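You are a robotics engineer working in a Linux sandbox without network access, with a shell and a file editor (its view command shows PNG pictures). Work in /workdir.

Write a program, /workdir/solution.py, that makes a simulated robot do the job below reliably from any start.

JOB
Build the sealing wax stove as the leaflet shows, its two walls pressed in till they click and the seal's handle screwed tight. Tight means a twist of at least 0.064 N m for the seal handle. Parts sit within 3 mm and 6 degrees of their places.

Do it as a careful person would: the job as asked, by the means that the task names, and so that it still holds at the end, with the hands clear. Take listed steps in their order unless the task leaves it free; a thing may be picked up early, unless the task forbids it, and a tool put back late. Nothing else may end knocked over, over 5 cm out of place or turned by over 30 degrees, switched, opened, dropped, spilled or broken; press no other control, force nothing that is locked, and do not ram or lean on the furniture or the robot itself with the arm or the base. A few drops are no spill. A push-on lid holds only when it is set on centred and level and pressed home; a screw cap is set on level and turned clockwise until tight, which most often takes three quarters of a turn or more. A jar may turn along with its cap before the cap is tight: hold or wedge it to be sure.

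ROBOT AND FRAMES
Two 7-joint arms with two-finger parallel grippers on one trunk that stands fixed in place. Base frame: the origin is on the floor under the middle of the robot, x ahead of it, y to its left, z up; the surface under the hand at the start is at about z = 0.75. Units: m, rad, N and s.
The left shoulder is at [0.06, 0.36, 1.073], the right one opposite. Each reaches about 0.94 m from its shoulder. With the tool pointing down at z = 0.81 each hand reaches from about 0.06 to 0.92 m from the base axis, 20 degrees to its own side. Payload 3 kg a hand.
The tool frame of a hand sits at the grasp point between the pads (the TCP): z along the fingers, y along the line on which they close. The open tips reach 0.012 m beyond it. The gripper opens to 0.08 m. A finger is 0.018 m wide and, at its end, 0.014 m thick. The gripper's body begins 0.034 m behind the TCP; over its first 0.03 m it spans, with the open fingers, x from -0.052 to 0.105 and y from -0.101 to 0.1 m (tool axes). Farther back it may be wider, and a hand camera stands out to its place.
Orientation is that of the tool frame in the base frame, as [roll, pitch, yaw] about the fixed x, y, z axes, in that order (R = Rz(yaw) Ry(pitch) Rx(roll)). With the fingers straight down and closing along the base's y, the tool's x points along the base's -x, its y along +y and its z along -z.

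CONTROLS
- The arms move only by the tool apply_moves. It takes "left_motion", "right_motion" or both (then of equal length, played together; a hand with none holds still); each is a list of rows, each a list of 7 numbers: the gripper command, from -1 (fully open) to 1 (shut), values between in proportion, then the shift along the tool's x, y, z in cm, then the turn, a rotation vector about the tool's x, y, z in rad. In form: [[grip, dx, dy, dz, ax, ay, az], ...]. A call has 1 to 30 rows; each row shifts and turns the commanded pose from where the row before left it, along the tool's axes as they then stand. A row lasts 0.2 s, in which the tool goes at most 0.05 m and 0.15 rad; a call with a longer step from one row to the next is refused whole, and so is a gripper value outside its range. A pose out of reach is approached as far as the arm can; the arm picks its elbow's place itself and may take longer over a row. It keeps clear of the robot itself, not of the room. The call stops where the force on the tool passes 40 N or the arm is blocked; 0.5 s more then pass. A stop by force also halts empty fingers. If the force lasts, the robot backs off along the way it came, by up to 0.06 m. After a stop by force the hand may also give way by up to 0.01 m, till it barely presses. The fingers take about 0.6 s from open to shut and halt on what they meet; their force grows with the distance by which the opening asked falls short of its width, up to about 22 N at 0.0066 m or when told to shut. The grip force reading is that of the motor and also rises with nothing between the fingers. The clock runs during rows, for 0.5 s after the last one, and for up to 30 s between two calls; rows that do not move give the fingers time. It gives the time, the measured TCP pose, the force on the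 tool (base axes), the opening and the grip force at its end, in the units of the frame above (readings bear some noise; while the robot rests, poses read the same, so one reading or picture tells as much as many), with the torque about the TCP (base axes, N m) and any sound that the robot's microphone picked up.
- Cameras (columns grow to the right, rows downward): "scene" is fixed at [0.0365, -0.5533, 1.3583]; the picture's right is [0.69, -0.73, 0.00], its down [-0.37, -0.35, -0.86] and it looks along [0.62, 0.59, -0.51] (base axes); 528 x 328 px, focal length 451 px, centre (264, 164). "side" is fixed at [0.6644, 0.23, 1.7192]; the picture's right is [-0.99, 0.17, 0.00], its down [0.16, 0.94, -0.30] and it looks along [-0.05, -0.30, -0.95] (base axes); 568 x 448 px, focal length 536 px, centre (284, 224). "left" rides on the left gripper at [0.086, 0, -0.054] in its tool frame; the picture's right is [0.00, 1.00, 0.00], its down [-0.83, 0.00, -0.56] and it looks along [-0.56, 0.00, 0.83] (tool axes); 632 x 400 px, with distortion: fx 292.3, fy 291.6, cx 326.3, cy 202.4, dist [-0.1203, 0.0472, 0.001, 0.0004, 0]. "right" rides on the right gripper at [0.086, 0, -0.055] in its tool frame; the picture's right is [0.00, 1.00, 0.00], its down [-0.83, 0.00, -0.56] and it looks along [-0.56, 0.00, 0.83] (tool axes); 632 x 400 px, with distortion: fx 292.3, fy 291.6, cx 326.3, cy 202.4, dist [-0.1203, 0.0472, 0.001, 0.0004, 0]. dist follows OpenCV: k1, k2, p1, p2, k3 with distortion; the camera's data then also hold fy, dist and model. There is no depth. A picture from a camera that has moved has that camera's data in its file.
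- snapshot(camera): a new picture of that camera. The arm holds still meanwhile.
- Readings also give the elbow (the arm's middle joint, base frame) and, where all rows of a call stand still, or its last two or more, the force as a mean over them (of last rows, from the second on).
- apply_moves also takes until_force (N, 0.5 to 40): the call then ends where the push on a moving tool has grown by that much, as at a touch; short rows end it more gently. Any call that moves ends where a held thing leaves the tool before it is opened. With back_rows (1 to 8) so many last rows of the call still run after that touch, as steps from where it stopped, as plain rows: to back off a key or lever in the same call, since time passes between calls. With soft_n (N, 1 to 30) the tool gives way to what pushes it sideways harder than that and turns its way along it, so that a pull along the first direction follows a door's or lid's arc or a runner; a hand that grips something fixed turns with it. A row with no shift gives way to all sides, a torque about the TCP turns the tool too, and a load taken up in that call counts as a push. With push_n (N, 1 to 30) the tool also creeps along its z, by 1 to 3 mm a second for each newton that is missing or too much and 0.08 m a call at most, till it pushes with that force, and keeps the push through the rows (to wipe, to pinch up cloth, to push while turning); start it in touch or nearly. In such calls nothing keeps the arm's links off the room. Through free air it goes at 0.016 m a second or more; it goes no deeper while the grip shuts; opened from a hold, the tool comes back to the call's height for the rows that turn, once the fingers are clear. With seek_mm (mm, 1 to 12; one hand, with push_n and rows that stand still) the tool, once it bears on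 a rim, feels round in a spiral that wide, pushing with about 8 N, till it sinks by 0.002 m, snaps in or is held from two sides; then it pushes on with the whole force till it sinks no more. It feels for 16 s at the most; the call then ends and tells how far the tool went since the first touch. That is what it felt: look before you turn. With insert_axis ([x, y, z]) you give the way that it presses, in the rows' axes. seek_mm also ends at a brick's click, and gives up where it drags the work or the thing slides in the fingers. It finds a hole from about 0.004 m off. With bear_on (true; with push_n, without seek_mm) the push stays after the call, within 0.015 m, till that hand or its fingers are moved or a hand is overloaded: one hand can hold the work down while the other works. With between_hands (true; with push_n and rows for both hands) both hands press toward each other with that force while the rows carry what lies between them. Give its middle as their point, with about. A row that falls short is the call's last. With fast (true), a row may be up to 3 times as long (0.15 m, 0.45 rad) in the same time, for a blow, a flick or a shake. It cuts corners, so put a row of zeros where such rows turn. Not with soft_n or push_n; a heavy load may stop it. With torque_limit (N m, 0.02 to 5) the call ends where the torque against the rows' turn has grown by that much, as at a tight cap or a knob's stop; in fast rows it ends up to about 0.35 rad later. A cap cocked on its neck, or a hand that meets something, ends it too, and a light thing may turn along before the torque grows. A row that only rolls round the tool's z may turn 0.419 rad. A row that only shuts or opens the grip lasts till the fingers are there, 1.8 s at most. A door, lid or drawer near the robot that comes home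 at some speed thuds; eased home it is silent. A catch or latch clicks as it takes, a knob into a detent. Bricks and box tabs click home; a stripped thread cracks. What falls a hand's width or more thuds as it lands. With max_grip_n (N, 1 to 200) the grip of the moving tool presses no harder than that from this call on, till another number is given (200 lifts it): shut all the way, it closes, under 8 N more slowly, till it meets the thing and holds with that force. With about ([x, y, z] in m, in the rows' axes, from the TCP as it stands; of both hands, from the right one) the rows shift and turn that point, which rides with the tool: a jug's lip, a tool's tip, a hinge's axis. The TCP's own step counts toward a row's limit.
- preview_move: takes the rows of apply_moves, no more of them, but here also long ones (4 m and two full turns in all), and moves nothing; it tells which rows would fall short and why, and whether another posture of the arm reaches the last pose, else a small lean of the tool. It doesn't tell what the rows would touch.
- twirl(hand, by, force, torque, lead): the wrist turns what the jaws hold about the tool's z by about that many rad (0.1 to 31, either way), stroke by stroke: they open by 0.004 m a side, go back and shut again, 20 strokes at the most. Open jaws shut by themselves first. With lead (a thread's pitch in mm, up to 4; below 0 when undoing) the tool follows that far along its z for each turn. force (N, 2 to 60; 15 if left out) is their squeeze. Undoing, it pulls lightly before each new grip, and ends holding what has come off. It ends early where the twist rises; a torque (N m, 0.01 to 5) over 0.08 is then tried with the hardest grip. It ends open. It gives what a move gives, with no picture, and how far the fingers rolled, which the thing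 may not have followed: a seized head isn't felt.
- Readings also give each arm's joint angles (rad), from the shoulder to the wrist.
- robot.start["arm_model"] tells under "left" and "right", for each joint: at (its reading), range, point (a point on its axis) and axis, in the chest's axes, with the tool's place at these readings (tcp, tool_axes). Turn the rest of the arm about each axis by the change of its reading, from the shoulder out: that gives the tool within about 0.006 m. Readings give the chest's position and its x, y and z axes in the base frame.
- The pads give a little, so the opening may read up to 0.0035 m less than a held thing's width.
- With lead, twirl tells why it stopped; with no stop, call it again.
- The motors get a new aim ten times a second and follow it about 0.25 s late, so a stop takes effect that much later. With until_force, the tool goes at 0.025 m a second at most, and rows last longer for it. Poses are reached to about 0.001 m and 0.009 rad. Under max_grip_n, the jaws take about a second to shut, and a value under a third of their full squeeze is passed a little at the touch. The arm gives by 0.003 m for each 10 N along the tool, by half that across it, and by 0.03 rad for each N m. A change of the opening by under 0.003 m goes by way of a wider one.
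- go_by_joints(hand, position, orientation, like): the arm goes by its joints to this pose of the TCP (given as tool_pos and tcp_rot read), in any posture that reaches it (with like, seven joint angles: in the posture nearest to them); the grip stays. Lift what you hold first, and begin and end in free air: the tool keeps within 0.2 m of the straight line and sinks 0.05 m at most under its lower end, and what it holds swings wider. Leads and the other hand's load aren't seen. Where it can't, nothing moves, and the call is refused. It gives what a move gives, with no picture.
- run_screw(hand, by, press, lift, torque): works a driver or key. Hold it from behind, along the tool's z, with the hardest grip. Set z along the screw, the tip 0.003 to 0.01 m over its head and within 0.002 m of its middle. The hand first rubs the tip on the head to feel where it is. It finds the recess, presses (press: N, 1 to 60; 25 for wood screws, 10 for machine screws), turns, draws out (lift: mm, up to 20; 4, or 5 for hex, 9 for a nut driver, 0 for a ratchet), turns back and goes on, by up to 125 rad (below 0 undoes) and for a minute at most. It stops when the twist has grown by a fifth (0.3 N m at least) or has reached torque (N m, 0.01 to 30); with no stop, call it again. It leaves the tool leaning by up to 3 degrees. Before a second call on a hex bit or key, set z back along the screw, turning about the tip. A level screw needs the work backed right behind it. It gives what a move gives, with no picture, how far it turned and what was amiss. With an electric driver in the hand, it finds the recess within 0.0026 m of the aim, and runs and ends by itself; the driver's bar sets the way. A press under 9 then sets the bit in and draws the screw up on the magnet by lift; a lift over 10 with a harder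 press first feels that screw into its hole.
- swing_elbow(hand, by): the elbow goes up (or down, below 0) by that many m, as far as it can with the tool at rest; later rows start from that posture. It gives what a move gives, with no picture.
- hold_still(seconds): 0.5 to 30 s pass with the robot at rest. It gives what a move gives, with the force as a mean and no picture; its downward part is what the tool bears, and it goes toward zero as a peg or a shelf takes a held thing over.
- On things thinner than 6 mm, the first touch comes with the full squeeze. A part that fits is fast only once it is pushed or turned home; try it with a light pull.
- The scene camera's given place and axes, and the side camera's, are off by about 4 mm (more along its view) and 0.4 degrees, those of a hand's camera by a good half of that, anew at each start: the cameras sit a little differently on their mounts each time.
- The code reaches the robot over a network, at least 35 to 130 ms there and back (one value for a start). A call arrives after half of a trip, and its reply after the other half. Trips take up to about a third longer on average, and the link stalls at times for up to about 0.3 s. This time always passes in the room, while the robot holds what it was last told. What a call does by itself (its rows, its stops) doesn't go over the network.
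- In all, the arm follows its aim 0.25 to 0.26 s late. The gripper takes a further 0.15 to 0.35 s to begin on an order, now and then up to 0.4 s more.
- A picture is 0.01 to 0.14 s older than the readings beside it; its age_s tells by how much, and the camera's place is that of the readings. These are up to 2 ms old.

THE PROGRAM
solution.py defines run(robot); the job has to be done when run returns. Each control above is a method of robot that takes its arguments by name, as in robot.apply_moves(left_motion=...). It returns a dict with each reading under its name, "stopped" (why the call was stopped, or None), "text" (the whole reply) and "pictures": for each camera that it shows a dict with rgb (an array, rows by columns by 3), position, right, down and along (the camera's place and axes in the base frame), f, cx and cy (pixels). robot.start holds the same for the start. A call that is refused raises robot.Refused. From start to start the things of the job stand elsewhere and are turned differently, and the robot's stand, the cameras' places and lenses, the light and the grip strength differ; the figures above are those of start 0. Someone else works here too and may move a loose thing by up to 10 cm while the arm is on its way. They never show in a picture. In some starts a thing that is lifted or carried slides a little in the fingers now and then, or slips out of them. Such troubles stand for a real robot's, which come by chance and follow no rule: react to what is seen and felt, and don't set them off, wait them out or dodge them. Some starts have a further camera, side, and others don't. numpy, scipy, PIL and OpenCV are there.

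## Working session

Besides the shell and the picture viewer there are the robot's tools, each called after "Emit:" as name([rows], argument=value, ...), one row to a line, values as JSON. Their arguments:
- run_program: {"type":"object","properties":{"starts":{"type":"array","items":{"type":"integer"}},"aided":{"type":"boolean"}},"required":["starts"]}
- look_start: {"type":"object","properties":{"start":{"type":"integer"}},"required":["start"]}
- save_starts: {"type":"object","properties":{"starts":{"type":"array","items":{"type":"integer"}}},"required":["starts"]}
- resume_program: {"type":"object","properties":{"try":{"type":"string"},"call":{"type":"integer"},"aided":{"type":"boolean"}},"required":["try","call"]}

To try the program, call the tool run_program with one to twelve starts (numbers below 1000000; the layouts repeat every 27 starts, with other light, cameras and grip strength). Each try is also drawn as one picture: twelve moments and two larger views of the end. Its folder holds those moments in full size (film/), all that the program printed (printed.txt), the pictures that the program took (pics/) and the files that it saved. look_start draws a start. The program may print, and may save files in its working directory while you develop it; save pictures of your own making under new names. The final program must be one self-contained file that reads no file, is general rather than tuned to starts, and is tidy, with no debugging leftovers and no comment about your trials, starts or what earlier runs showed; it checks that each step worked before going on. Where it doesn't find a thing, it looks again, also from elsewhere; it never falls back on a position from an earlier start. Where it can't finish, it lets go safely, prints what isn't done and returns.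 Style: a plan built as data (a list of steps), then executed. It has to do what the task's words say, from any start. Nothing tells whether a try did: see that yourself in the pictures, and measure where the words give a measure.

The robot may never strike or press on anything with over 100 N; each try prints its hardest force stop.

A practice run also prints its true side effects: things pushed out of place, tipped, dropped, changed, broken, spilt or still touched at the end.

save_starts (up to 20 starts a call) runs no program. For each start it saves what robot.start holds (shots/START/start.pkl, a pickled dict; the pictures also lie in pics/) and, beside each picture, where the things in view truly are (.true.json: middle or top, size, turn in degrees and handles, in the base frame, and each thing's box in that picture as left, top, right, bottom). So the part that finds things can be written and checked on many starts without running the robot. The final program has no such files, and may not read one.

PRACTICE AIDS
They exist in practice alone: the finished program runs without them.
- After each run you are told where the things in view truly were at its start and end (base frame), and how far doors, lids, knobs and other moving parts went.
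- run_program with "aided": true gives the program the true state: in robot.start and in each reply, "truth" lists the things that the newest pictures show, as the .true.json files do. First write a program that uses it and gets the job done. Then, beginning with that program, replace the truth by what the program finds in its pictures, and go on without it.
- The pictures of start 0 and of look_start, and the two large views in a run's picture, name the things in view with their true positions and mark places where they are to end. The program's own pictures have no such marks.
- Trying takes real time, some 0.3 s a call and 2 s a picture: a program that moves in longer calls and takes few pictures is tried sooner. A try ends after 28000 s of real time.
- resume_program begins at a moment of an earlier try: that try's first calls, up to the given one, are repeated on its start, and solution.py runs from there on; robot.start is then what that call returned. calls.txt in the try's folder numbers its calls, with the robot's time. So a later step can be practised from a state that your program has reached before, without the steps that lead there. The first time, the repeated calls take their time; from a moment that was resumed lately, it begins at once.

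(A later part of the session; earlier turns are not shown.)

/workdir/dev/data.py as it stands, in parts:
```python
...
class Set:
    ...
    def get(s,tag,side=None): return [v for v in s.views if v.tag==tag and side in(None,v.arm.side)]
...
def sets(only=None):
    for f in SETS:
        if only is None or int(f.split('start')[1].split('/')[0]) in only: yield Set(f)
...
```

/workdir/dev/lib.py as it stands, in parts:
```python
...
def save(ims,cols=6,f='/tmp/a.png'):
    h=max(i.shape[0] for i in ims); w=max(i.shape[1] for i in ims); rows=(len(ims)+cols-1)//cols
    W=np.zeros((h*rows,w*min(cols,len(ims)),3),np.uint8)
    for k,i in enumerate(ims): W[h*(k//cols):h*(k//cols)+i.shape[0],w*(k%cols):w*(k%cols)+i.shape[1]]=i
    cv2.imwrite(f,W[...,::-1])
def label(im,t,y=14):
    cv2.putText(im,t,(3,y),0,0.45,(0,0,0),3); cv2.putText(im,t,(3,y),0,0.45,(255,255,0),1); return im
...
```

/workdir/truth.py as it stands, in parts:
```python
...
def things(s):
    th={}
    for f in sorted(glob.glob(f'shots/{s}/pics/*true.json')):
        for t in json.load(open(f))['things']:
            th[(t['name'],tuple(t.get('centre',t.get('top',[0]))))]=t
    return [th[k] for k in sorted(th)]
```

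```bash
cd /workdir && cat src/e_bench.py dev/collect.py dev/data.py dev/lib.py dev/fake.py dev/t4.py
```

```text
from c_vision import *  # dev
from d_arm import *  # dev


# ---------------------------------------------------------------------------- moving about

EYE = np.array([0.086, 0, -0.054])
CRUISE = TABLE_TOP + 0.098


class Bench:
    """What is known to stand on the table, and the ways in which the hands move over it."""

    def __init__(self, robot):
        self.robot = robot
        self.arms = [Arm(robot, "left"), Arm(robot, "right")]
        self.bodies = {"table": Body(TABLE, pose(Z * TABLE_TOP))}
        self.held = None
        self.heading = 0.0

    def scene(self, *without):
        return [body for name, body in self.bodies.items() if name not in without]

    def hand_points(self, tool, opening):
        load = [Body(self.held.shape, tool @ self.held.pose)] if self.held else []
        return points_of([Body(PALM, tool), *fingers(tool, opening), *load])

    def is_free(self, arm, poses, margin=6 * MM):
        points = self.hand_points(np.eye(4), max(arm.opening, arm.width))[::2]
        return all(clearance(carry(tool, points), self.scene()) > margin for tool in poses)

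    def raised(self, arm, tool):
        """The pose, lifted till hand and load are above all loose things."""
        return shifted(tool, Z * max(0, CRUISE - self.hand_points(tool, arm.width)[:, 2].min()))

    def route(self, arm, goal):
        """A way to the goal, up, across and down, that is clear of all that is known."""
        forward = pose(turn=Z * self.heading)[:3, 0]
        for rise, back in ((0, 0), (0.03, 0), (0.06, 0), (0.06, 0.06), (0.1, 0.12)):
            first, last = self.raised(arm, arm.tool), self.raised(arm, goal)
            detour = [shifted(end, Z * rise - forward * back) for end in (first, last)]
            if self.is_free(arm, arm.path([first, *detour, last], 0.02)[len(arm.path([first], 0.02)):]):
                return arm.path([first, *detour, last, goal])
        raise Trouble(f"no free way for the {arm.side} hand")

    def travel(self, arm, goal):
        """Takes the hand to a pose in free air."""
        for other in self.arms:
            if other is not arm and length((other.tool - goal)[:2, 3]) < 0.42:
                self.park(other)
        for attempt in range(3):
            if attempt == 1:
                arm.note(self.robot.swing_elbow(hand=arm.side, by=0.3))
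            if attempt == 2:
                self.unwind(arm)
            poses = self.route(arm, goal)
            if attempt == 2 or arm.can_follow(poses):
                stopped = arm.play(arm.rows(poses, still=2))
                if stopped:
                    raise Trouble(f"the {arm.side} hand was stopped on its way: {stopped}")
                distance, angle = apart(arm.tool, goal)
                if distance < 4 * MM and angle < 2 * DEG:
                    return
        raise Trouble(f"the {arm.side} hand does not get to its place")

    def rest_pose(self, arm):
        return pose((0.40, arm.outward * 0.46, TABLE_TOP + 0.27)) @ DOWN

    def unwind(self, arm):
        """Brings the arm back to its plain posture, away from the work."""
        rest = self.rest_pose(arm)
        clear = shifted(arm.tool, (min(0, 0.45 - arm.tool[0, 3]), 0, max(0, rest[2, 3] - arm.tool[2, 3])))
        arm.play(arm.rows(arm.path([self.raised(arm, arm.tool), clear])))
        arm.note(self.robot.go_by_joints(
            hand=arm.side, position=rest[:3, 3].tolist(), like=arm.posture(rest).tolist(),
            orientation=Rotation.from_matrix(rest[:3, :3]).as_euler("xyz").tolist()))

    def park(self, arm):
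        rest = self.rest_pose(arm)
        if apart(arm.tool, rest)[0] > 0.05:
            held, self.held = self.held, None
            arm.play(arm.rows(self.route(arm, rest)))
            self.held = held

    def vantage(self, arm, target, height=0.14, aside=0.0, turn=0.0):
        """A free pose in reach from which the hand's camera sees the target, or None."""
        for back, pitch in ((0.62, 0), (0.85, 0), (1.05, 8), (1.3, 18), (1.7, 28)):
            tool = pose(target, Z * (self.heading + turn)) \
                @ pose((-back * height, aside, height), -Y * pitch * DEG) @ DOWN @ pose(-EYE)
            tool = self.raised(arm, tool)
            if self.is_free(arm, [tool], 12 * MM) and arm.posture(tool) is not None:
                return tool
        return None

    def snap(self, arm):
        return View(self.robot.snapshot(camera=arm.side)["pictures"][arm.side], arm)

    def look(self, arm, target, stands):
        """Pictures of the target from those of the stands (height, aside, turn) that can be reached."""
        views = []
        for stand in stands:
            tool = self.vantage(arm, target, *stand)
            if tool is not None:
                self.travel(arm, tool)
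                views.append(self.snap(arm))
        return views
import sys, pickle, time
sys.path.insert(0,'/workdir/src'); sys.path.insert(0,'/workdir')
from e_bench import *
def run(robot):
    B=Bench(robot); L,R=B.arms; T={}
    def learn(r):
        for t in r.get('truth',[]): T.setdefault(t['name'],{})[tuple(np.round(np.array(t['centre'])[:2]/0.004).astype(int))]=t
    learn(robot.start); log=[]; tag=['start']
    def snap(arm):
        r=robot.snapshot(camera=arm.side); learn(r)
        p=dict(r['pictures'][arm.side]); 
        log.append(dict(tag=tag[0],side=arm.side,tool=arm.tool,width=arm.width,picture=p,truth=r.get('truth'),joints=arm.joints))
        print(tag[0],arm.side,arm.reply['clock'],arm.tool[:3,3].round(3),arm.joints.round(2))
    B.snap=snap
    one=lambda n:list(T[n].values())[-1]
    b=one('blue project board'); BP=pose((*b['centre'][:2],BOARD_TOP),Z*b['yaw']*DEG); B.heading=(b['yaw']+90)*DEG
    B.bodies['board']=Body(BOARD,BP); B.bodies['leaflet']=Body(LEAFLET,BP@pose((0.03,0.122,-0.0087),-X*25*DEG))
    s=np.array([*one('stone slab')['centre'][:2],SLAB_TOP])
    def look(t,arm,target,stands):
        tag[0]=t
        try: B.look(arm,target,stands)
        except (Trouble,robot.Refused) as e: print('TROUBLE',t,e)
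    cal=lambda a:[(0.17,0,-a*55*DEG),(0.13,0,0),(0.19,0,a*55*DEG)]
    close=[(0.14,0.07,0),(0.14,-0.07,0)]
    look('survey',L,carry(BP,np.array([-0.13,-0.02,0])),[(0.27,0,0)])
    look('calib',L,s,cal(1))
    look('hob',L,np.array(one('hob plate')['centre']),close)
    look('walls',L,carry(BP,np.array([-0.204,0.056,0.03])),close)
    look('survey',R,carry(BP,np.array([0.32,-0.02,0])),[(0.27,0,0)])
    look('survey',R,carry(BP,np.array([0.08,-0.02,0])),[(0.27,0,0)])
    look('calib',R,s,cal(-1))
    for n,k in [('tea light','light'),('melting pan','pan'),('wax bead pot','pot'),('six-sided seal head','head'),('seal handle','handle')]:
        c=np.array(one(n)['centre']); look(k,L if c[1]>0.12 else R,c,close)
    pickle.dump(dict(start={k:v for k,v in robot.start.items()},log=log),open('data.pkl','wb'))
from lib import *
import os
from truth import things
NAMES={'blue project board':'board','stone slab':'slab','tea light':'light','melting pan':'pan','wax bead pot':'pot','six-sided seal head':'head','seal handle':'handle','wax stove leaflet':'leaflet','hob plate':'hob','side wall':'wall'}
SETS=sorted(glob.glob('/workdir/runs/*/data.pkl'),key=lambda f:int(f.split('start')[1].split('/')[0]))
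class Set:
    def __init__(s,f):
        s.n=int(f.split('start')[1].split('/')[0]); d=pickle.load(open(f,'rb')); s.d=d
        s.arms={k:types.SimpleNamespace(side=k,mount=np.eye(4),tool=None,width=0.08,blue=None) for k in('left','right')}
        s.truth={}
        for t in list(d['start']['truth'])+[t for e in d['log'] for t in e['truth']]:
            if t['name'] in NAMES:
                L=s.truth.setdefault(NAMES[t['name']],[])
                if not any(length(np.array(t['centre'])-u['centre'])<0.01 for u in L): L.append(t)
        s.start={}
        for k,p in d['start']['pictures'].items():
            a=s.arms.get(k)
            if a: a.tool=pose(d['start'][k+'_tool_pos']); a.tool[:3,:3]=Rotation.from_euler('xyz',d['start'][k+'_tcp_rot']).as_matrix()
            s.start[k]=View(p,a)
        s.views=[]
        for e in d['log']:
            a=s.arms[e['side']]; a.tool=e['tool']; a.width=e['width']; v=View(e['picture'],a); v.tag=e['tag']; s.views.append(v)
    def get(s,tag,side=None): return [v for v in s.views if v.tag==tag and side in(None,v.arm.side)]
    def c(s,n): return np.array(s.truth[n][0]['centre'])
def sets(only=None):
    for f in SETS:
        if only is None or int(f.split('start')[1].split('/')[0]) in only: yield Set(f)
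def calibrated(only=None):
    M=pickle.load(open('/workdir/dev/mounts.pkl','rb'))
    for S in sets(only):
        for side,a in S.arms.items(): a.mount=M[S.n,side][0]
        t=S.truth['board'][0]; S.slab=Body(SLAB,M[S.n,'right'][1]); S.board=Body(BOARD,pose((*t['centre'][:2],BOARD_TOP),Z*t['yaw']*DEG)); S.table=Body(TABLE,pose(Z*TABLE_TOP))
        yield S
import sys, pickle, json, glob, time, types
sys.path.insert(0,'/workdir/src'); sys.path.insert(0,'/workdir')
from c_vision import *
np.set_printoptions(precision=2,suppress=True,linewidth=170)
FIX={'left':pose(np.array([-0.06,1.27,0.37])/1e3,np.array([-1.38,4.16,-7.62])/1e3),'right':pose(np.array([.19,3.43,4.65])/1e3,np.array([4.94,6.23,-8.31])/1e3)}
def old(run,names):
    out=[]
    for n in names:
        r=pickle.load(open(f'/workdir/runs/{run}/{n}.pkl','rb')); side,p=list(r['pictures'].items())[0]
        T=np.eye(4); T[:3,3],T[:3,:3]=r['tool']
        arm=types.SimpleNamespace(tool=T,width=r['last'][side+'_gripper_width'] if 'last' in r else 0.08,mount=FIX[side],side=side)
        out.append(View(p,arm))
    return out
def draw(v,bodies,scene=(),size=310,span=None,gamma=0.7,dots=True):
    b=bodies[0]; c=v.project(b.middle); d=length(v.camera[:3,3]-b.middle); s=(span or 2.3*b.shape.radius)/d*v.focal[0]
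    M=np.array([[s/size,0,c[0]-s/2],[0,s/size,c[1]-s/2]])
    im=cv2.warpAffine(v.rgb,M,(size,size),flags=cv2.INTER_CUBIC|cv2.WARP_INVERSE_MAP)
    im=(255*(im/255.)**gamma).astype(np.uint8)
    for b,col in zip(bodies,[(0,255,0),(255,0,255),(255,255,0),(0,255,255)]*5):
        if not dots: break
        for q in (v.project(carry(b.pose,v.outline(b,list(scene))[:,0]))-M[:,2])*size/s:
            cv2.circle(im,(int(round(q[0])),int(round(q[1]))),1,col,-1)
    return im
def save(ims,cols=6,f='/tmp/a.png'):
    h=max(i.shape[0] for i in ims); w=max(i.shape[1] for i in ims); rows=(len(ims)+cols-1)//cols
    W=np.zeros((h*rows,w*min(cols,len(ims)),3),np.uint8)
    for k,i in enumerate(ims): W[h*(k//cols):h*(k//cols)+i.shape[0],w*(k%cols):w*(k%cols)+i.shape[1]]=i
    cv2.imwrite(f,W[...,::-1])
def label(im,t,y=14):
    cv2.putText(im,t,(3,y),0,0.45,(0,0,0),3); cv2.putText(im,t,(3,y),0,0.45,(255,255,0),1); return im
def desc(P):
    return '(%.1f %.1f %.1f) tilt %.1f yaw %.1f'%(*(P[:3,3]*1000),angle_between(P[:3,2],Z)/DEG,math.atan2(P[1,0],P[0,0])/DEG)
"""kinematic stand-in for the robot, for dry runs"""
from lib import *
from d_arm import *
from truth import things
import os
class Fake:
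    class Refused(Exception): pass
    def __init__(s,n):
        s.start=pickle.load(open(f'/workdir/shots/{n}/start.pkl','rb')); d=os.getcwd(); os.chdir('/workdir'); s.start['truth']=things(n); os.chdir(d)
        s.r={k:v for k,v in s.start.items() if k!='pictures'}; s.r['text']=''; s.calls=0
    def apply_moves(s,**k):
        s.calls+=1
        for side in('left','right'):
            rows=k.get(side+'_motion')
            if rows is None: continue
            assert 1<=len(rows)<=30
            T=pose(s.r[side+'_tool_pos']); T[:3,:3]=Rotation.from_euler('xyz',s.r[side+'_tcp_rot']).as_matrix()
            for r in rows:
                assert length(r[1:4])<=5 and length(r[4:])<=0.15 and -1<=r[0]<=1,r
                T=T@pose(np.array(r[1:4])/100,r[4:])
            s.r=dict(s.r); s.r[side+'_tool_pos']=T[:3,3]; s.r[side+'_tcp_rot']=Rotation.from_matrix(T[:3,:3]).as_euler('xyz'); s.r['clock']+=0.2*len(rows)+0.6
            s.r[side+'_gripper_width']=0.04*(1-rows[-1][0])
        return s.r
    def preview_move(s,**k): return {'text':'every row is in reach'}
    def snapshot(s,camera): return {'pictures':s.start['pictures']}
from data import *
def calibrate(arm,slab,views,scene=[]):
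    P0=slab.pose; M0=arm.mount
    def parts(n): return P0@pose((n[0],n[1],n[2]),Z*n[3]), M0@pose(n[4:7],n[7:])
    def model(n,v):
        P,M=parts(n); return inverse(v.given@M)@P
    n=align(SLAB,views,scene,model,[.01,.01,1e-4,.05,.003,.003,.004,.006,.006,.006],(8,6,4,3,2,1.5,1.5))
    P,arm.mount=parts(n); return Body(SLAB,P)
if __name__=='__main__':
  out={}; ims=[]
  for S in sets():
    t=S.truth['slab'][0]; P=pose((*t['centre'][:2],SLAB_TOP),Z*t['yaw']*DEG)
    for side in('left','right'):
        a=S.arms[side]; vs=S.get('calib',side)+S.get('survey',side)[-1:]
        t0=time.time(); b=calibrate(a,Body(SLAB,P),vs); dt=time.time()-t0
        each=[(refine(b,[v],[],[.01,.01,0,0,0,.05],(2,1.5)).pose-b.pose)[:2,3]*1000 for v in vs]
        print(S.n,side,len(vs),'mount',a.mount[:3,3]*1000,turn_of(a.mount)*1000,'d',(b.pose-P)[:3,3]*1000,'sup %.2f'%support(b,vs,[]),'scatter %.2f'%np.abs(each).max(),'%.1fs'%dt)
        out[S.n,side]=a.mount,b.pose
        v=vs[1]; M=inverse(v.tool)@v.camera
        # finger check: crop round the predicted pad corner
        for sg in (1,-1):
            q=v.project(carry(v.tool,np.array([0.009,sg*0.04,0.012]))); A=np.array([[.25,0,q[0]-19],[0,.25,q[1]-19]])
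            im=cv2.warpAffine(v.rgb,A,(152,152),flags=cv2.INTER_CUBIC|cv2.WARP_INVERSE_MAP); im=(255*(im/255.)**.6).astype(np.uint8); cv2.drawMarker(im,(76,76),(0,255,0),markerSize=14); ims.append(label(im,f'{S.n}{side[0]}'))
  pickle.dump(out,open('mounts.pkl','wb')); save(ims,12)
```

View /workdir/start0/pics/000_scene.png

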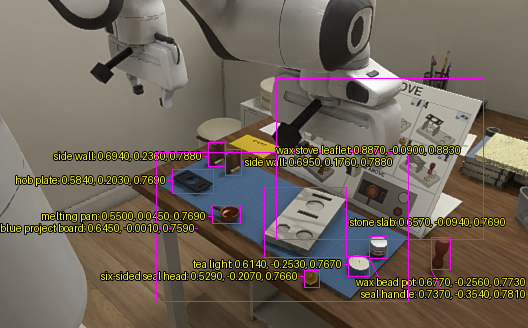

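```bash
cd /workdir && cat truth.py dev/t5.py; ls shots/0 shots/0/pics runs; python3 -c "
from truth import things
for t in things(8): print(t)
"
```

```text
import json,glob
def things(s):
    th={}
    for f in sorted(glob.glob(f'shots/{s}/pics/*true.json')):
        for t in json.load(open(f))['things']:
            th[(t['name'],tuple(t.get('centre',t.get('top',[0]))))]=t
    return [th[k] for k in sorted(th)]
from data import *
SH={'light':LIGHT,'pan':PAN,'pot':POT,'head':HEAD,'handle':HANDLE,'hob':HOB,'wall':WALL}
D={}
for S in calibrated():
    ref={}
    for side in S.arms:
        L=np.log(cv2.GaussianBlur(S.start[side].rgb.astype(np.float32),(0,0),1)+6); m=(L[...,2]-L[...,0]>0.35)&(L[...,1]>3.8); ref[side]=np.median(L[m],0)
    def feat(v,P):
        L=np.log(cv2.GaussianBlur(v.rgb.astype(np.float32),(0,0),0.8)+6)-ref[v.arm.side]
        px=v.project(P); px=px[v.holds(px)]; q=sample(L.astype(np.float32),px)
        return np.c_[q[:,0]-q[:,2],q[:,0]+q[:,2]-2*q[:,1],q[:,1]]
    def add(k,f): D.setdefault(k,[]).append(f)
    for n,sh in SH.items():
        t=S.truth[n][0]
        if t['tilt']: continue
        vs=S.get('walls' if n=='wall' else n); P=pose(t['centre'],Z*t['yaw']*DEG)@pose(-sh.middle)
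        b=refine(Body(sh,P),vs,[],[.003,.003,.001,0,0,.03],(3,2,1.5))
        for v in vs+S.get('survey',vs[0].arm.side):
            pts=carry(b.pose,sh.skin); N=sh.normals@b.pose[:3,:3].T; ok=((unit(v.camera[:3,3]-pts)*N).sum(1)>0.3)&~v.hidden(pts,[b])
            z=sh.skin[:,2]*1000; up=sh.normals[:,2]>0.7
            groups={'light':{'top':up},'pan':{'bowl':sh.skin[:,1]>-0.02,'grip':sh.skin[:,1]<-0.023},'pot':{'top':up,'low':z<6,'mid':(z>7)&(z<18)},'head':{'top':up,'side':~up},'handle':{'all':z>-1},'hob':{'top':up},'wall':{'all':z>12}}[n]
            for g,m in groups.items(): add(n+' '+g,feat(v,pts[ok&m]))
    for v in S.get('survey','right')[:1]:
        g=np.random.rand(500,3)*[0.1,0.2,0]+[0.41,-0.1,-0.0087]; add('wood',feat(v,carry(S.board.pose,g)))
    for v in S.get('calib'):
        add('slab',feat(v,carry(S.slab.pose,SLAB.skin[SLAB.skin[:,2]>-1e-3])))
        g=np.random.rand(200,3)*[0.3,0.02,0]+[-0.15,-0.14,-0.0087]; add('strip',feat(v,carry(S.board.pose,g)))
W=np.zeros((4*300,4*460,3),np.uint8)
for i,(k,f) in enumerate(D.items()):
    f=np.vstack(f); print('%-12s'%k,'warm',np.percentile(f[:,0],[3,20,50,80,97]),'red',np.percentile(f[:,1],[3,20,50,80,97]),'lum',np.percentile(f[:,2],[3,20,50,80,97]))
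    H=np.histogram2d(-f[:,1],f[:,0],[np.linspace(-1.5,1.5,151),np.linspace(-0.6,4,231)])[0]; im=cv2.resize((255*(H/H.max())**0.4).astype(np.uint8),None,fx=2,fy=2,interpolation=0); im=cv2.cvtColor(im,cv2.COLOR_GRAY2RGB)
    for w in np.arange(0,4,.5): im[::4,int((w+.6)*100)]=(0,160,0)
    for r in np.arange(-1,1.1,.5): im[int((1.5-r)*100),::4]=(0,160,0)
    W[300*(i//4):300*(i//4)+300,460*(i%4):460*(i%4)+460]=label(im,k)
cv2.imwrite('/tmp/a.png',W)
runs:
003_start7
004_start7
005_start25
006_start25
007_start25
008_start25
009_start25
010_start0
010_start1
010_start10
010_start11
010_start14
010_start18
010_start20
010_start22
010_start23
010_start3
010_start8
010_start9

shots/0:
pics
start.pkl

shots/0/pics:
000_left.json
000_left.png
000_left.true.json
000_right.json
000_right.png
000_right.true.json
000_scene.json
000_scene.png
000_scene.true.json
000_side.json
000_side.png
000_side.true.json
{'name': 'blue project board', 'centre': [0.551, -0.057, 0.759], 'size': [0.56, 0.22, 0.019], 'yaw': -89.0, 'tilt': 0, 'foot_top_z': [0.75, 0.769], 'box': [139, 108, 444, 244]}
{'name': 'hob plate', 'centre': [0.494, 0.147, 0.769], 'size': [0.096, 0.05, 0.004], 'yaw': -89.0, 'tilt': 0, 'foot_top_z': [0.767, 0.771], 'box': [154, 176, 209, 207]}
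{'name': 'index card', 'centre': [0.74, 0.19, 0.751], 'size': [0.127, 0.076, 0.002], 'yaw': -87.0, 'tilt': 0, 'foot_top_z': [0.749, 0.753], 'box': [163, 62, 210, 91]}
{'name': 'index card', 'centre': [0.86, 0.19, 0.751], 'size': [0.127, 0.076, 0.002], 'yaw': -90.0, 'tilt': 0, 'foot_top_z': [0.749, 0.753], 'box': [155, 0, 206, 36]}
{'name': 'melting pan', 'centre': [0.525, -0.25, 0.769], 'size': [0.041, 0.067, 0.021], 'yaw': -10.0, 'tilt': 0, 'foot_top_z': [0.759, 0.78], 'box': [379, 181, 416, 204]}
{'name': 'seal handle', 'centre': [0.543, -0.315, 0.79], 'size': [0.025, 0.025, 0.062], 'yaw': -89.0, 'tilt': 0, 'foot_top_z': [0.759, 0.821], 'box': [425, 176, 447, 196]}
{'name': 'side wall', 'centre': [0.603, 0.178, 0.788], 'size': [0.01, 0.046, 0.058], 'yaw': -89.0, 'tilt': 0, 'foot_top_z': [0.759, 0.817], 'box': [164, 114, 178, 147]}
{'name': 'side wall', 'centre': [0.604, 0.118, 0.788], 'size': [0.01, 0.046, 0.058], 'yaw': -89.0, 'tilt': 0, 'foot_top_z': [0.759, 0.817], 'box': [197, 116, 209, 150]}
{'name': 'six-sided seal head', 'centre': [0.41, -0.219, 0.76], 'size': [0.029, 0.025, 0.023], 'yaw': 150.0, 'tilt': 135, 'foot_top_z': [0.739, 0.782], 'box': [368, 247, 384, 262]}
{'name': 'stone slab', 'centre': [0.534, -0.104, 0.769], 'size': [0.196, 0.1, 0.02], 'yaw': 9.0, 'tilt': 0, 'foot_top_z': [0.759, 0.778], 'box': [288, 130, 351, 237]}
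{'name': 'tea light', 'centre': [0.643, -0.201, 0.767], 'size': [0.038, 0.038, 0.016], 'yaw': 171.0, 'tilt': 0, 'foot_top_z': [0.759, 0.775], 'box': [364, 123, 385, 144]}
{'name': 'wax bead pot', 'centre': [0.409, -0.271, 0.766], 'size': [0.032, 0.032, 0.029], 'yaw': 93.0, 'tilt': 91, 'foot_top_z': [0.744, 0.788], 'box': [395, 249, 414, 267]}
{'name': 'wax stove leaflet', 'centre': [0.785, -0.09, 0.883], 'size': [0.42, 0.193, 0.265], 'yaw': -90.0, 'tilt': 0, 'foot_top_z': [0.75, 1.015], 'box': [204, 0, 463, 118]}
```

```bash
cd /workdir && python3 -c "
from truth import things
import numpy as np
for s in range(27):
    th=things(s); b=[t for t in th if t['name'].startswith('blue')][0]; a=np.radians(b['yaw']); R=np.array([[np.cos(a),np.sin(a)],[-np.sin(a),np.cos(a)]])
    o='%2d B(%.2f %.2f %d)'%(s,*b['centre'][:2],b['yaw'])
    for n,k in [('stone slab','S'),('tea light','L'),('melting pan','Pn'),('wax bead pot','Pt'),('six-sided seal head','Hd'),('seal handle','Hn')]:
        t=[t for t in th if t['name']==n][0]; p=R@(np.array(t['centre'][:2])-b['centre'][:2])*1000
        o+=' %s(%d %d%s%s)'%(k,*p,' y%d'%((t['yaw']-b['yaw']+180)%360-180) if k in('S','Pn') else '',' T%d'%t['tilt'] if t['tilt'] else '')
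    print(o)
"; cat dev/base.py dev/m5.py dev/m6.py dev/m7.py
```

```text
 0 B(0.65 -0.00 -88) S(93 8 y-79) L(250 -39) Pn(-49 -93 y-81) Pt(255 23) Hd(201 -123 T29) Hn(355 79)
 1 B(0.50 0.09 -88) S(-38 -37 y-178) L(137 -123 T17) Pn(34 81 y-32) Pt(257 -7) Hd(317 -60) Hn(208 21)
 2 B(0.51 -0.11 -91) S(-43 45 y-7) L(-26 -116 T26) Pn(255 -42 y104) Pt(67 -65) Hd(-107 -137) Hn(209 23)
 3 B(0.65 0.05 -45) S(-21 54 y4) L(-106 -66) Pn(262 -123 y82 T24) Pt(64 -123 T22) Hd(222 60) Hn(348 -96)
 4 B(0.55 -0.07 -90) S(0 29 y0) L(-35 -104) Pn(263 69 y-63) Pt(187 -38) Hd(296 -27) Hn(200 -129)
 5 B(0.56 -0.11 -91) S(0 29 y0) L(-42 -105) Pn(172 21 y14) Pt(261 8) Hd(361 64) Hn(73 -53)
 6 B(0.59 -0.05 -88) S(0 30 y0) L(244 -8) Pn(46 -91 y-4) Pt(272 -123 T25) Hd(215 -58) Hn(-23 -66)
 7 B(0.60 -0.01 -90) S(0 30 y0) L(-65 -119 T21) Pn(216 -30 y1) Pt(149 74) Hd(255 -134) Hn(29 -85)
 8 B(0.55 -0.06 -89) S(46 -17 y98) L(145 89) Pn(192 -29 y79) Pt(211 -145 T91) Hd(159 -143 T135) Hn(257 -12)
 9 B(0.55 -0.12 -90) S(19 67 y-5) L(-11 -100) Pn(369 40 y35) Pt(298 69 T18) Hd(236 -105) Hn(218 15)
10 B(0.55 -0.11 -89) S(-12 -46 y-6) L(175 -121 T19) Pn(152 -42 y-162) Pt(309 -40 T90) Hd(-133 64) Hn(224 41)
11 B(0.65 0.05 -91) S(-50 50 y-179) L(147 -100) Pn(230 -38 y-26) Pt(293 102 T21) Hd(228 -123 T26) Hn(233 79)
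12 B(0.59 0.08 -90) S(124 -15 y98) L(19 -49) Pn(387 -25 y70) Pt(267 -128) Hd(295 -51) Hn(257 2)
13 B(0.55 -0.02 -90) S(0 29 y0) L(-18 -95) Pn(190 -80 y10) Pt(345 -16) Hd(249 -123) Hn(329 -99)
14 B(0.65 0.10 -88) S(0 30 y0) L(181 -27) Pn(157 -119 y86 T28) Pt(135 99) Hd(-124 -68) Hn(263 4)
15 B(0.55 0.00 -90) S(1 29 y0) L(-1 -68) Pn(368 -50 y63) Pt(131 -122 T25) Hd(-135 9) Hn(252 -126)
16 B(0.65 -0.11 -89) S(0 29 y0) L(109 -124 T17) Pn(170 82 y179) Pt(244 -126 T21) Hd(-7 -130) Hn(308 72)
17 B(0.60 0.01 -88) S(0 30 y0) L(-69 -71) Pn(41 -74 y-31) Pt(378 43) Hd(305 -102) Hn(179 -16)
18 B(0.69 -0.06 -89) S(0 29 y0) L(-39 -83) Pn(43 -109 y158 T36) Pt(309 37 T90) Hd(376 37) Hn(128 -29)
19 B(0.66 0.09 -90) S(0 30 y0) L(-114 -118 T21) Pn(320 46 y27) Pt(351 -63) Hd(165 75) Hn(266 -92)
20 B(0.65 -0.07 -91) S(0 29 y0) L(28 -118 T23) Pn(142 -110 y169 T29) Pt(276 -140) Hd(148 -23) Hn(219 99)
21 B(0.49 0.08 -90) S(0 30 y0) L(141 -13) Pn(337 71 y107) Pt(60 -122 T25) Hd(221 25) Hn(314 -31)
22 B(0.69 -0.02 -90) S(-1 60 y12) L(86 -123 T18) Pn(225 36 y67) Pt(22 -94) Hd(329 104) Hn(153 34)
23 B(0.65 0.08 -91) S(0 30 y0) L(175 -16) Pn(304 -15 y76 T23) Pt(135 -81) Hd(35 -79) Hn(315 41 T87)
24 B(0.71 0.04 -90) S(-53 0 y90) L(82 -57) Pn(236 3 y99) Pt(267 93) Hd(46 61) Hn(93 -135)
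25 B(0.55 -0.07 -91) S(0 29 y0) L(60 -63) Pn(353 66 y-36) Pt(135 4) Hd(-102 -74) Hn(254 -122)
26 B(0.49 -0.05 -93) S(0 30 y0) L(-133 24) Pn(167 83 y-88) Pt(321 102) Hd(322 7) Hn(176 -46)
import math, time, pickle
import numpy as np
import cv2
from scipy.spatial.transform import Rotation as Rot

def rot(v): return Rot.from_rotvec(v).as_matrix()
def rv(R): return Rot.from_matrix(R).as_rotvec()
def Rz(a): return rot([0,0,a])
DOWN=np.diag([-1.,1,-1])
class H:
    def __init__(s,robot,name):
        s.robot=robot; s.name=name; s.g=-1; s.take(robot.start); s.cp=s.p.copy(); s.cR=s.R.copy()
    def take(s,r):
        s.r=r; s.p=np.array(r[s.name+'_tool_pos']); s.R=Rot.from_euler('xyz',r[s.name+'_tcp_rot']).as_matrix(); return r
    def rows(s,p,R,step=0.04,turn=0.14):
        d=np.array(p)-s.cp; w=rv(s.cR.T@R)
        n=max(1,int(math.ceil(max(np.linalg.norm(d)/step,np.linalg.norm(w)/turn))))
        out=[]; Q=s.cR
        for i in range(n):
            out.append([s.g,*(Q.T@d/n*100),*(w/n)]); Q=Q@rot(w/n)
        return [[float(v) for v in r] for r in out]
    def go(s,p,R=None,step=0.04,still=2,**kw):
        R=s.R if R is None else R
        s.cp=s.p.copy(); s.cR=s.R.copy()
        rows=s.rows(p,R,step)+[[s.g,0,0,0,0,0,0]]*still; s.cp=np.array(p,float); s.cR=R
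        while rows:
            r=s.take(s.robot.apply_moves(**{s.name+'_motion':rows[:30]},**kw)); rows=rows[30:]
            if r['stopped']: break
        print(s.name[0],np.round(p,4),'err',np.round((s.p-p)*1000,1),np.round(rv(s.R@R.T)*1000),r['stopped'],r['clock'],r[s.name+'_force'],np.round(r[s.name+'_joint angles'],2))
        return r
    def grip(s,g,**kw):
        s.g=g
        return s.take(s.robot.apply_moves(**{s.name+'_motion':[[g,0,0,0,0,0,0]]},**kw))
    def snap(s,tag):
        r=s.robot.snapshot(camera=s.name); r['tool']=(s.p,s.R); r['last']={k:v for k,v in s.r.items() if k!='pictures'}
        pickle.dump(r,open(tag+'.pkl','wb'))
        return r
CAM=np.array([0.086,0,-0.054]); AL=np.array([-0.56,0,0.83])
def view(target,dist,R,ray=AL):
    ray=np.array(ray)/np.linalg.norm(ray)
    return np.array(target)-R@(CAM+dist*ray)
from meas import *
np.set_printoptions(precision=2,suppress=True,linewidth=170)
FIX={'left':T(np.array([-0.06,1.27,0.37])/1e3,np.array([-1.38,4.16,-7.62])/1e3),'right':T(np.array([.19,3.43,4.65])/1e3,np.array([4.94,6.23,-8.31])/1e3)}
def load(run,names):
    vs=[V(f'/workdir/runs/{run}/{n}.pkl') for n in names]
    for v in vs: v.fix=FIX[v.name]
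    return vs
def grid(im,xr,yr,res,st=5):
    im=im.copy()
    for k in range(int(np.ceil(xr[0]*1000/st)),int(xr[1]*1000/st)+1):
        u=int((k*st/1000-xr[0])/res); cv2.line(im,(u,0),(u,12),(0,255,0)); cv2.putText(im,str(k*st),(u,25),0,0.4,(0,255,0)); im[::8,min(u,im.shape[1]-1)]=(0,255,0)
    for k in range(int(np.ceil(yr[0]*1000/st)),int(yr[1]*1000/st)+1):
        u=int((yr[1]-k*st/1000)/res); cv2.line(im,(0,u),(12,u),(0,255,0)); cv2.putText(im,str(k*st),(14,u),0,0.4,(0,255,0)); im[min(u,im.shape[0]-1),::8]=(0,255,0)
    return im
if __name__=='__main__':
    vs=load('006_start25',['wellA0','wellB0']+[f'slab{i}' for i in range(6)])
    def model(x,v):
        M=T([x[0],x[1],0.7783],[0,0,x[2]]); z=-0.0012
        P,D=cat([rect(0,0,0.196,0.1,0,40),rect(x[3],0,x[5],x[6],z),rect(x[4],0,x[5],x[6],z),circ(x[7],0,x[8],z),circ(x[9],x[10],x[11],z),hexa(x[12],x[13],x[14],z)])
        return ap(M,P),D@M[:3,:3].T
    for vv in (vs,load('005_start25',[f'slab{i}' for i in range(7)])):
        x=fit(vv,model,[0.5835,-0.066,-1.577,-0.079,-0.005,0.0105,0.0465,-0.042,0.0195,0.062,0.024,0.0165,0.062,-0.024,0.026],Ls=(3,2,1.5,1.5)); print(x*1000)
    # hob
    vs=load('006_start25',[f'hob{i}' for i in range(4)])
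    def model(x,v):
        M=T(x[:3],[0,0,x[3]]); z=0
        P,D=cat([rect(0,0,0.096,0.05,0,30),rect(x[4],0,x[5],x[6],z),rect(-x[4],0,x[5],x[6],z),circ(0,0,x[7],z)])
        return ap(M,P),D@M[:3,:3].T
    x=fit(vs,model,[0.501,0.139,0.771,-1.577,0.037,0.008,0.022,0.0165],Ls=(8,5,3,2,1.5)); print('hob',x*1000)
    ims=[draw(v,model(x,v)[0],2) for v in vs[1:3]]
    vs=load('006_start25',[f'wall{i}' for i in range(4)])
    ims+=[cv2.resize((255*(v.rgb[:260,140:500]/255.)**0.6).astype(np.uint8),None,fx=1.7,fy=1.7,interpolation=cv2.INTER_CUBIC) for v in vs]
    save(ims)
from m5 import *
def side(v,c,xr,yr,res=0.000125,gam=0.6,normal=None):
    d=v.M[:3,3]-np.array(c); d[2]=0; d/=np.linalg.norm(d)
    if normal is not None: d=np.array(normal,float)
    M=np.eye(4); M[:3,:3]=np.c_[np.cross([0,0,1],d),[0,0,1],d]; M[:3,3]=c
    im=v.ortho(M,xr,yr,res); im=(255*(im/255.)**gam).astype(np.uint8)
    return grid(im,xr,yr,res)
def circle_c(vs,c,r,z,Ls=(10,6,3,2,1.5)):
    def model(x,v): return circ(x[0],x[1],x[3],x[2],90)
    x=fit(vs,model,[c[0],c[1],z,r],Ls=Ls); print(x*1000); return x
L=lambda n,k: load('005_start25',[f'{n}{i}' for i in k])
ims=[]
print('light'); x=circle_c(L('light',range(5)),(0.489,-0.125),0.019,0.775)
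print('pot'); xp=circle_c(L('pot',range(5)),(0.556,-0.202),0.0155,0.7875)
print('pan'); xn=circle_c(L('pan',range(6)),(0.624,-0.413),0.0205,0.771,(14,8,5,3,2,1.5))
ims.append(side(L('pot',[4])[0],[xp[0],xp[1],0.7585],(-0.03,0.03),(-0.015,0.065)))
ims.append(side(L('pan',[5])[0],[xn[0],xn[1],0.75],(-0.05,0.03),(-0.015,0.065)))
ims.append(side(L('handle',[3])[0],[0.427,-0.318,0.75],(-0.03,0.03),(-0.01,0.07)))
ims.append(side(L('hob',[3])[0],[0.481,0.038,0.7585],(-0.03,0.03),(-0.015,0.065)))
ims.append(side(load('006_start25',['wall3'])[0],[0.6115,0.173,0.7585],(-0.03,0.03),(-0.015,0.065),normal=[0,1,0]))
ims.append(side(L('hob',[3])[0],[0.501,0.139,0.7585],(-0.06,0.02),(-0.015,0.065),normal=[-1,0,0]))
save(ims)
from meas import *
import sys; sys.path.insert(0,'/workdir'); import os; os.chdir('/workdir')
from truth import things
np.set_printoptions(precision=2,suppress=True,linewidth=200)
def lc(c): c=np.array(c,float)+6; return np.stack([np.log(c[...,0]/c[...,1]),np.log(c[...,2]/c[...,1])],-1)
ims=[]
for s in range(27):
    st=pickle.load(open(f'shots/{s}/start.pkl','rb')); th={t['name']:t for t in things(s)}
    b=th['blue project board']; B=T(b['centre'][:2]+[0.7585],[0,0,np.radians(b['yaw'])])
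    for cam in ('right',):
        v=V.__new__(V); v.set(st['pictures'][cam])
        def col(P):
            uv=v.proj(P); ok=(uv[:,0]>2)&(uv[:,0]<629)&(uv[:,1]>2)&(uv[:,1]<275)
            if ok.sum()==0: return np.full(3,np.nan)
            return np.median(v.rgb[uv[ok,1].round().astype(int),uv[ok,0].round().astype(int)],0)
        g=np.random.uniform(-1,1,(500,3))
        blue=col(ap(B,g*[0.28,0.11,0])); wood=col(ap(B,g*[0.08,0.1,0]+[0.37,0,-0.008])); sl=th['stone slab']
        white=col(ap(T(sl['centre'][:2]+[0.778],[0,0,np.radians(sl['yaw'])]),g*[0.09,0.045,0]))
        o=f'{s:2d} f{v.p["f"]:.0f} blue {blue} {lc(blue)} wood {lc(wood)-lc(blue)} slab {lc(white)-lc(blue)}'
        for n in ('tea light','wax bead pot','six-sided seal head','melting pan','seal handle'):
            t=th[n]; P=np.array(t['centre'])+g*0.006+[0,0,{'tea light':0.008,'wax bead pot':0.014,'seal handle':0.02}.get(n,0)]
            o+=f' {n.split()[-1]} {lc(col(P))-lc(blue)}'
        print(o)
        if s<12: ims.append(v.rgb[:300])
save(ims,cols=3)
```

```bash
cd /workdir/dev && cat > t6.py <<'E'
from data import *
S=next(sets([8]))
ims=[label(v.rgb.copy(),v.tag+' '+v.arm.side) for v in [S.start['left'],S.start['right']]+S.get('survey')+S.get('head')+S.get('pot')]
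save(ims,3)
E
python3 t6.py
```

```text
Traceback (most recent call last):
  File "/workdir/dev/t6.py", line 3, in <module>
    ims=[label(v.rgb.copy(),v.tag+' '+v.arm.side) for v in [S.start['left'],S.start['right']]+S.get('survey')+S.get('head')+S.get('pot')]
                            ^^^^^
AttributeError: 'View' object has no attribute 'tag'
```

View /tmp/a.png

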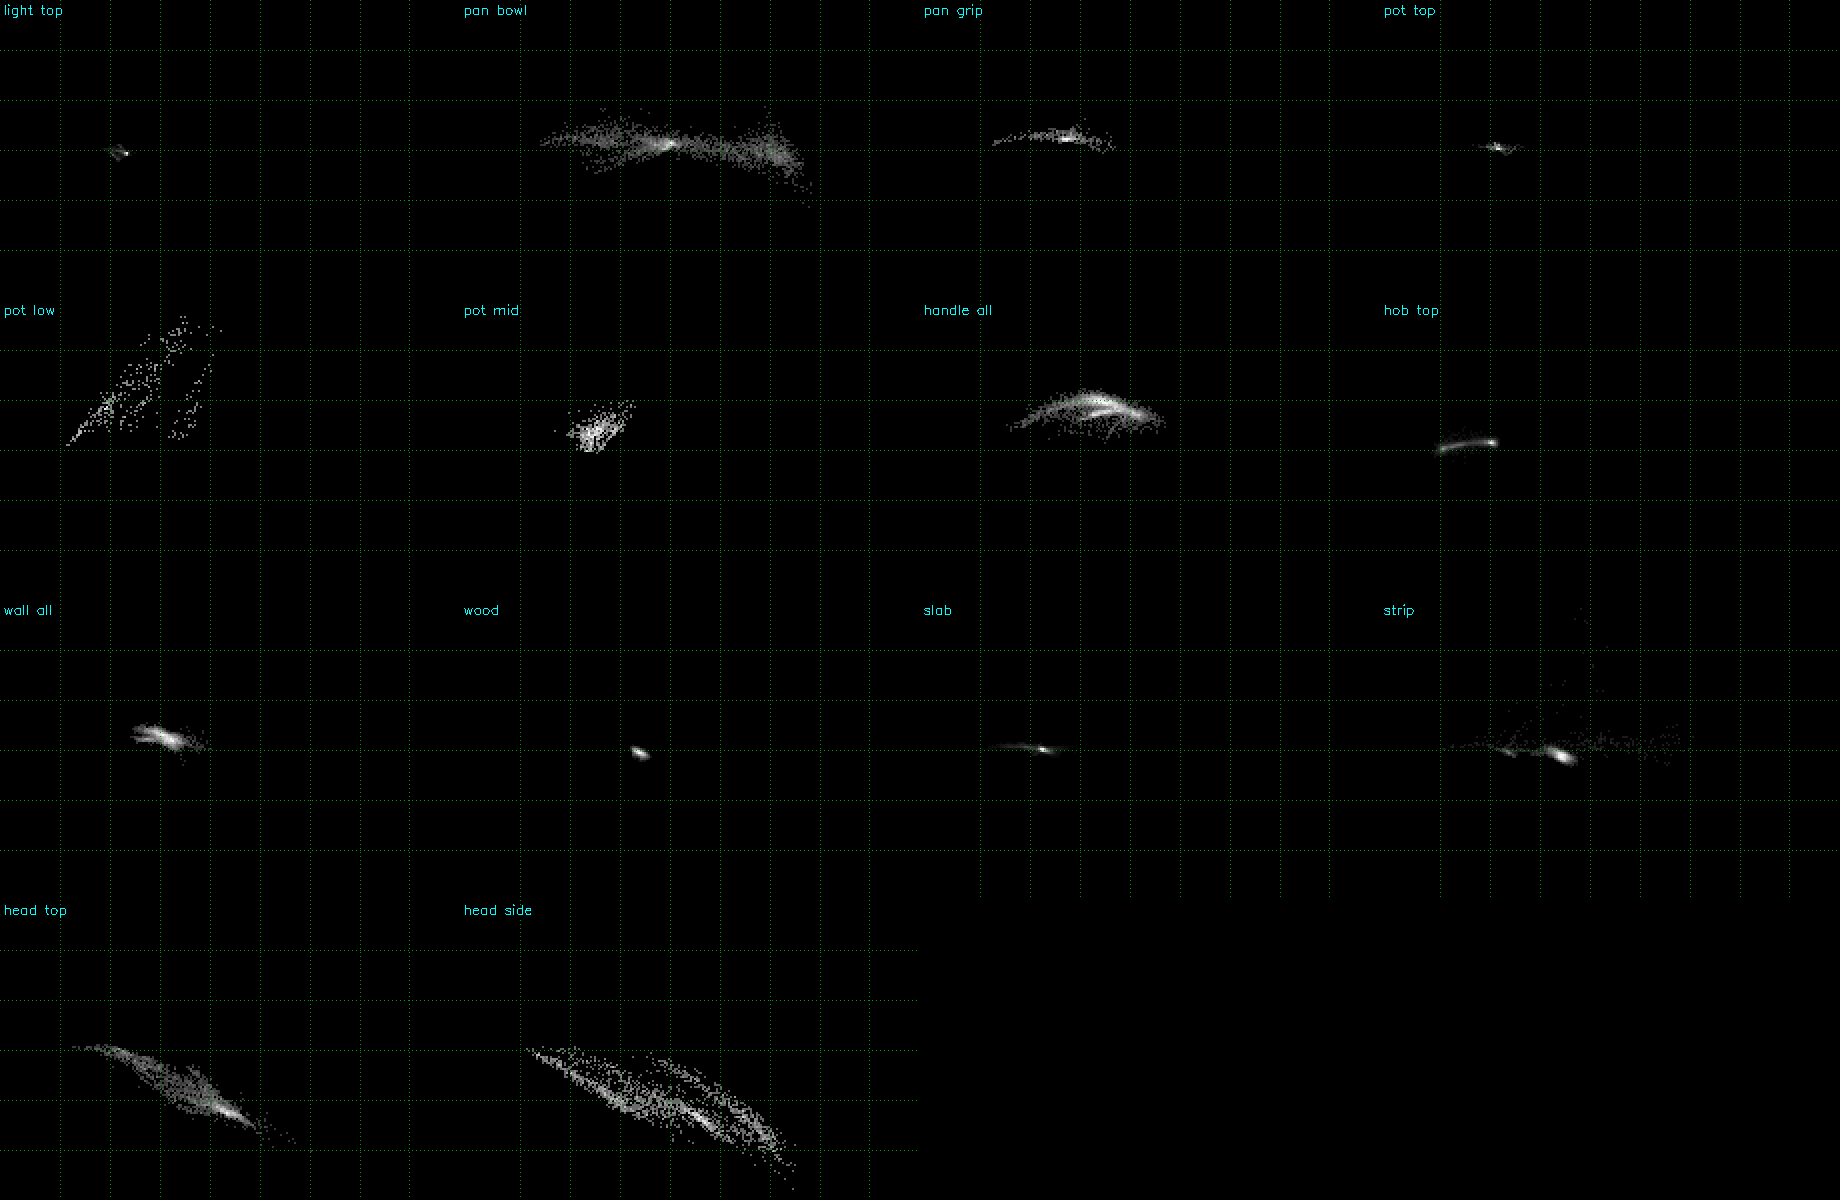

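```bash
cd /workdir/dev && cat > t6.py <<'E'
from data import *
S=next(sets([8]))
ims=[label(v.rgb.copy(),getattr(v,'tag','start')+' '+v.arm.side) for v in [S.start['left'],S.start['right']]+S.get('survey')+S.get('head')+S.get('pot')]
save(ims,3)
E
python3 t6.py
```

```text
(no output)
```

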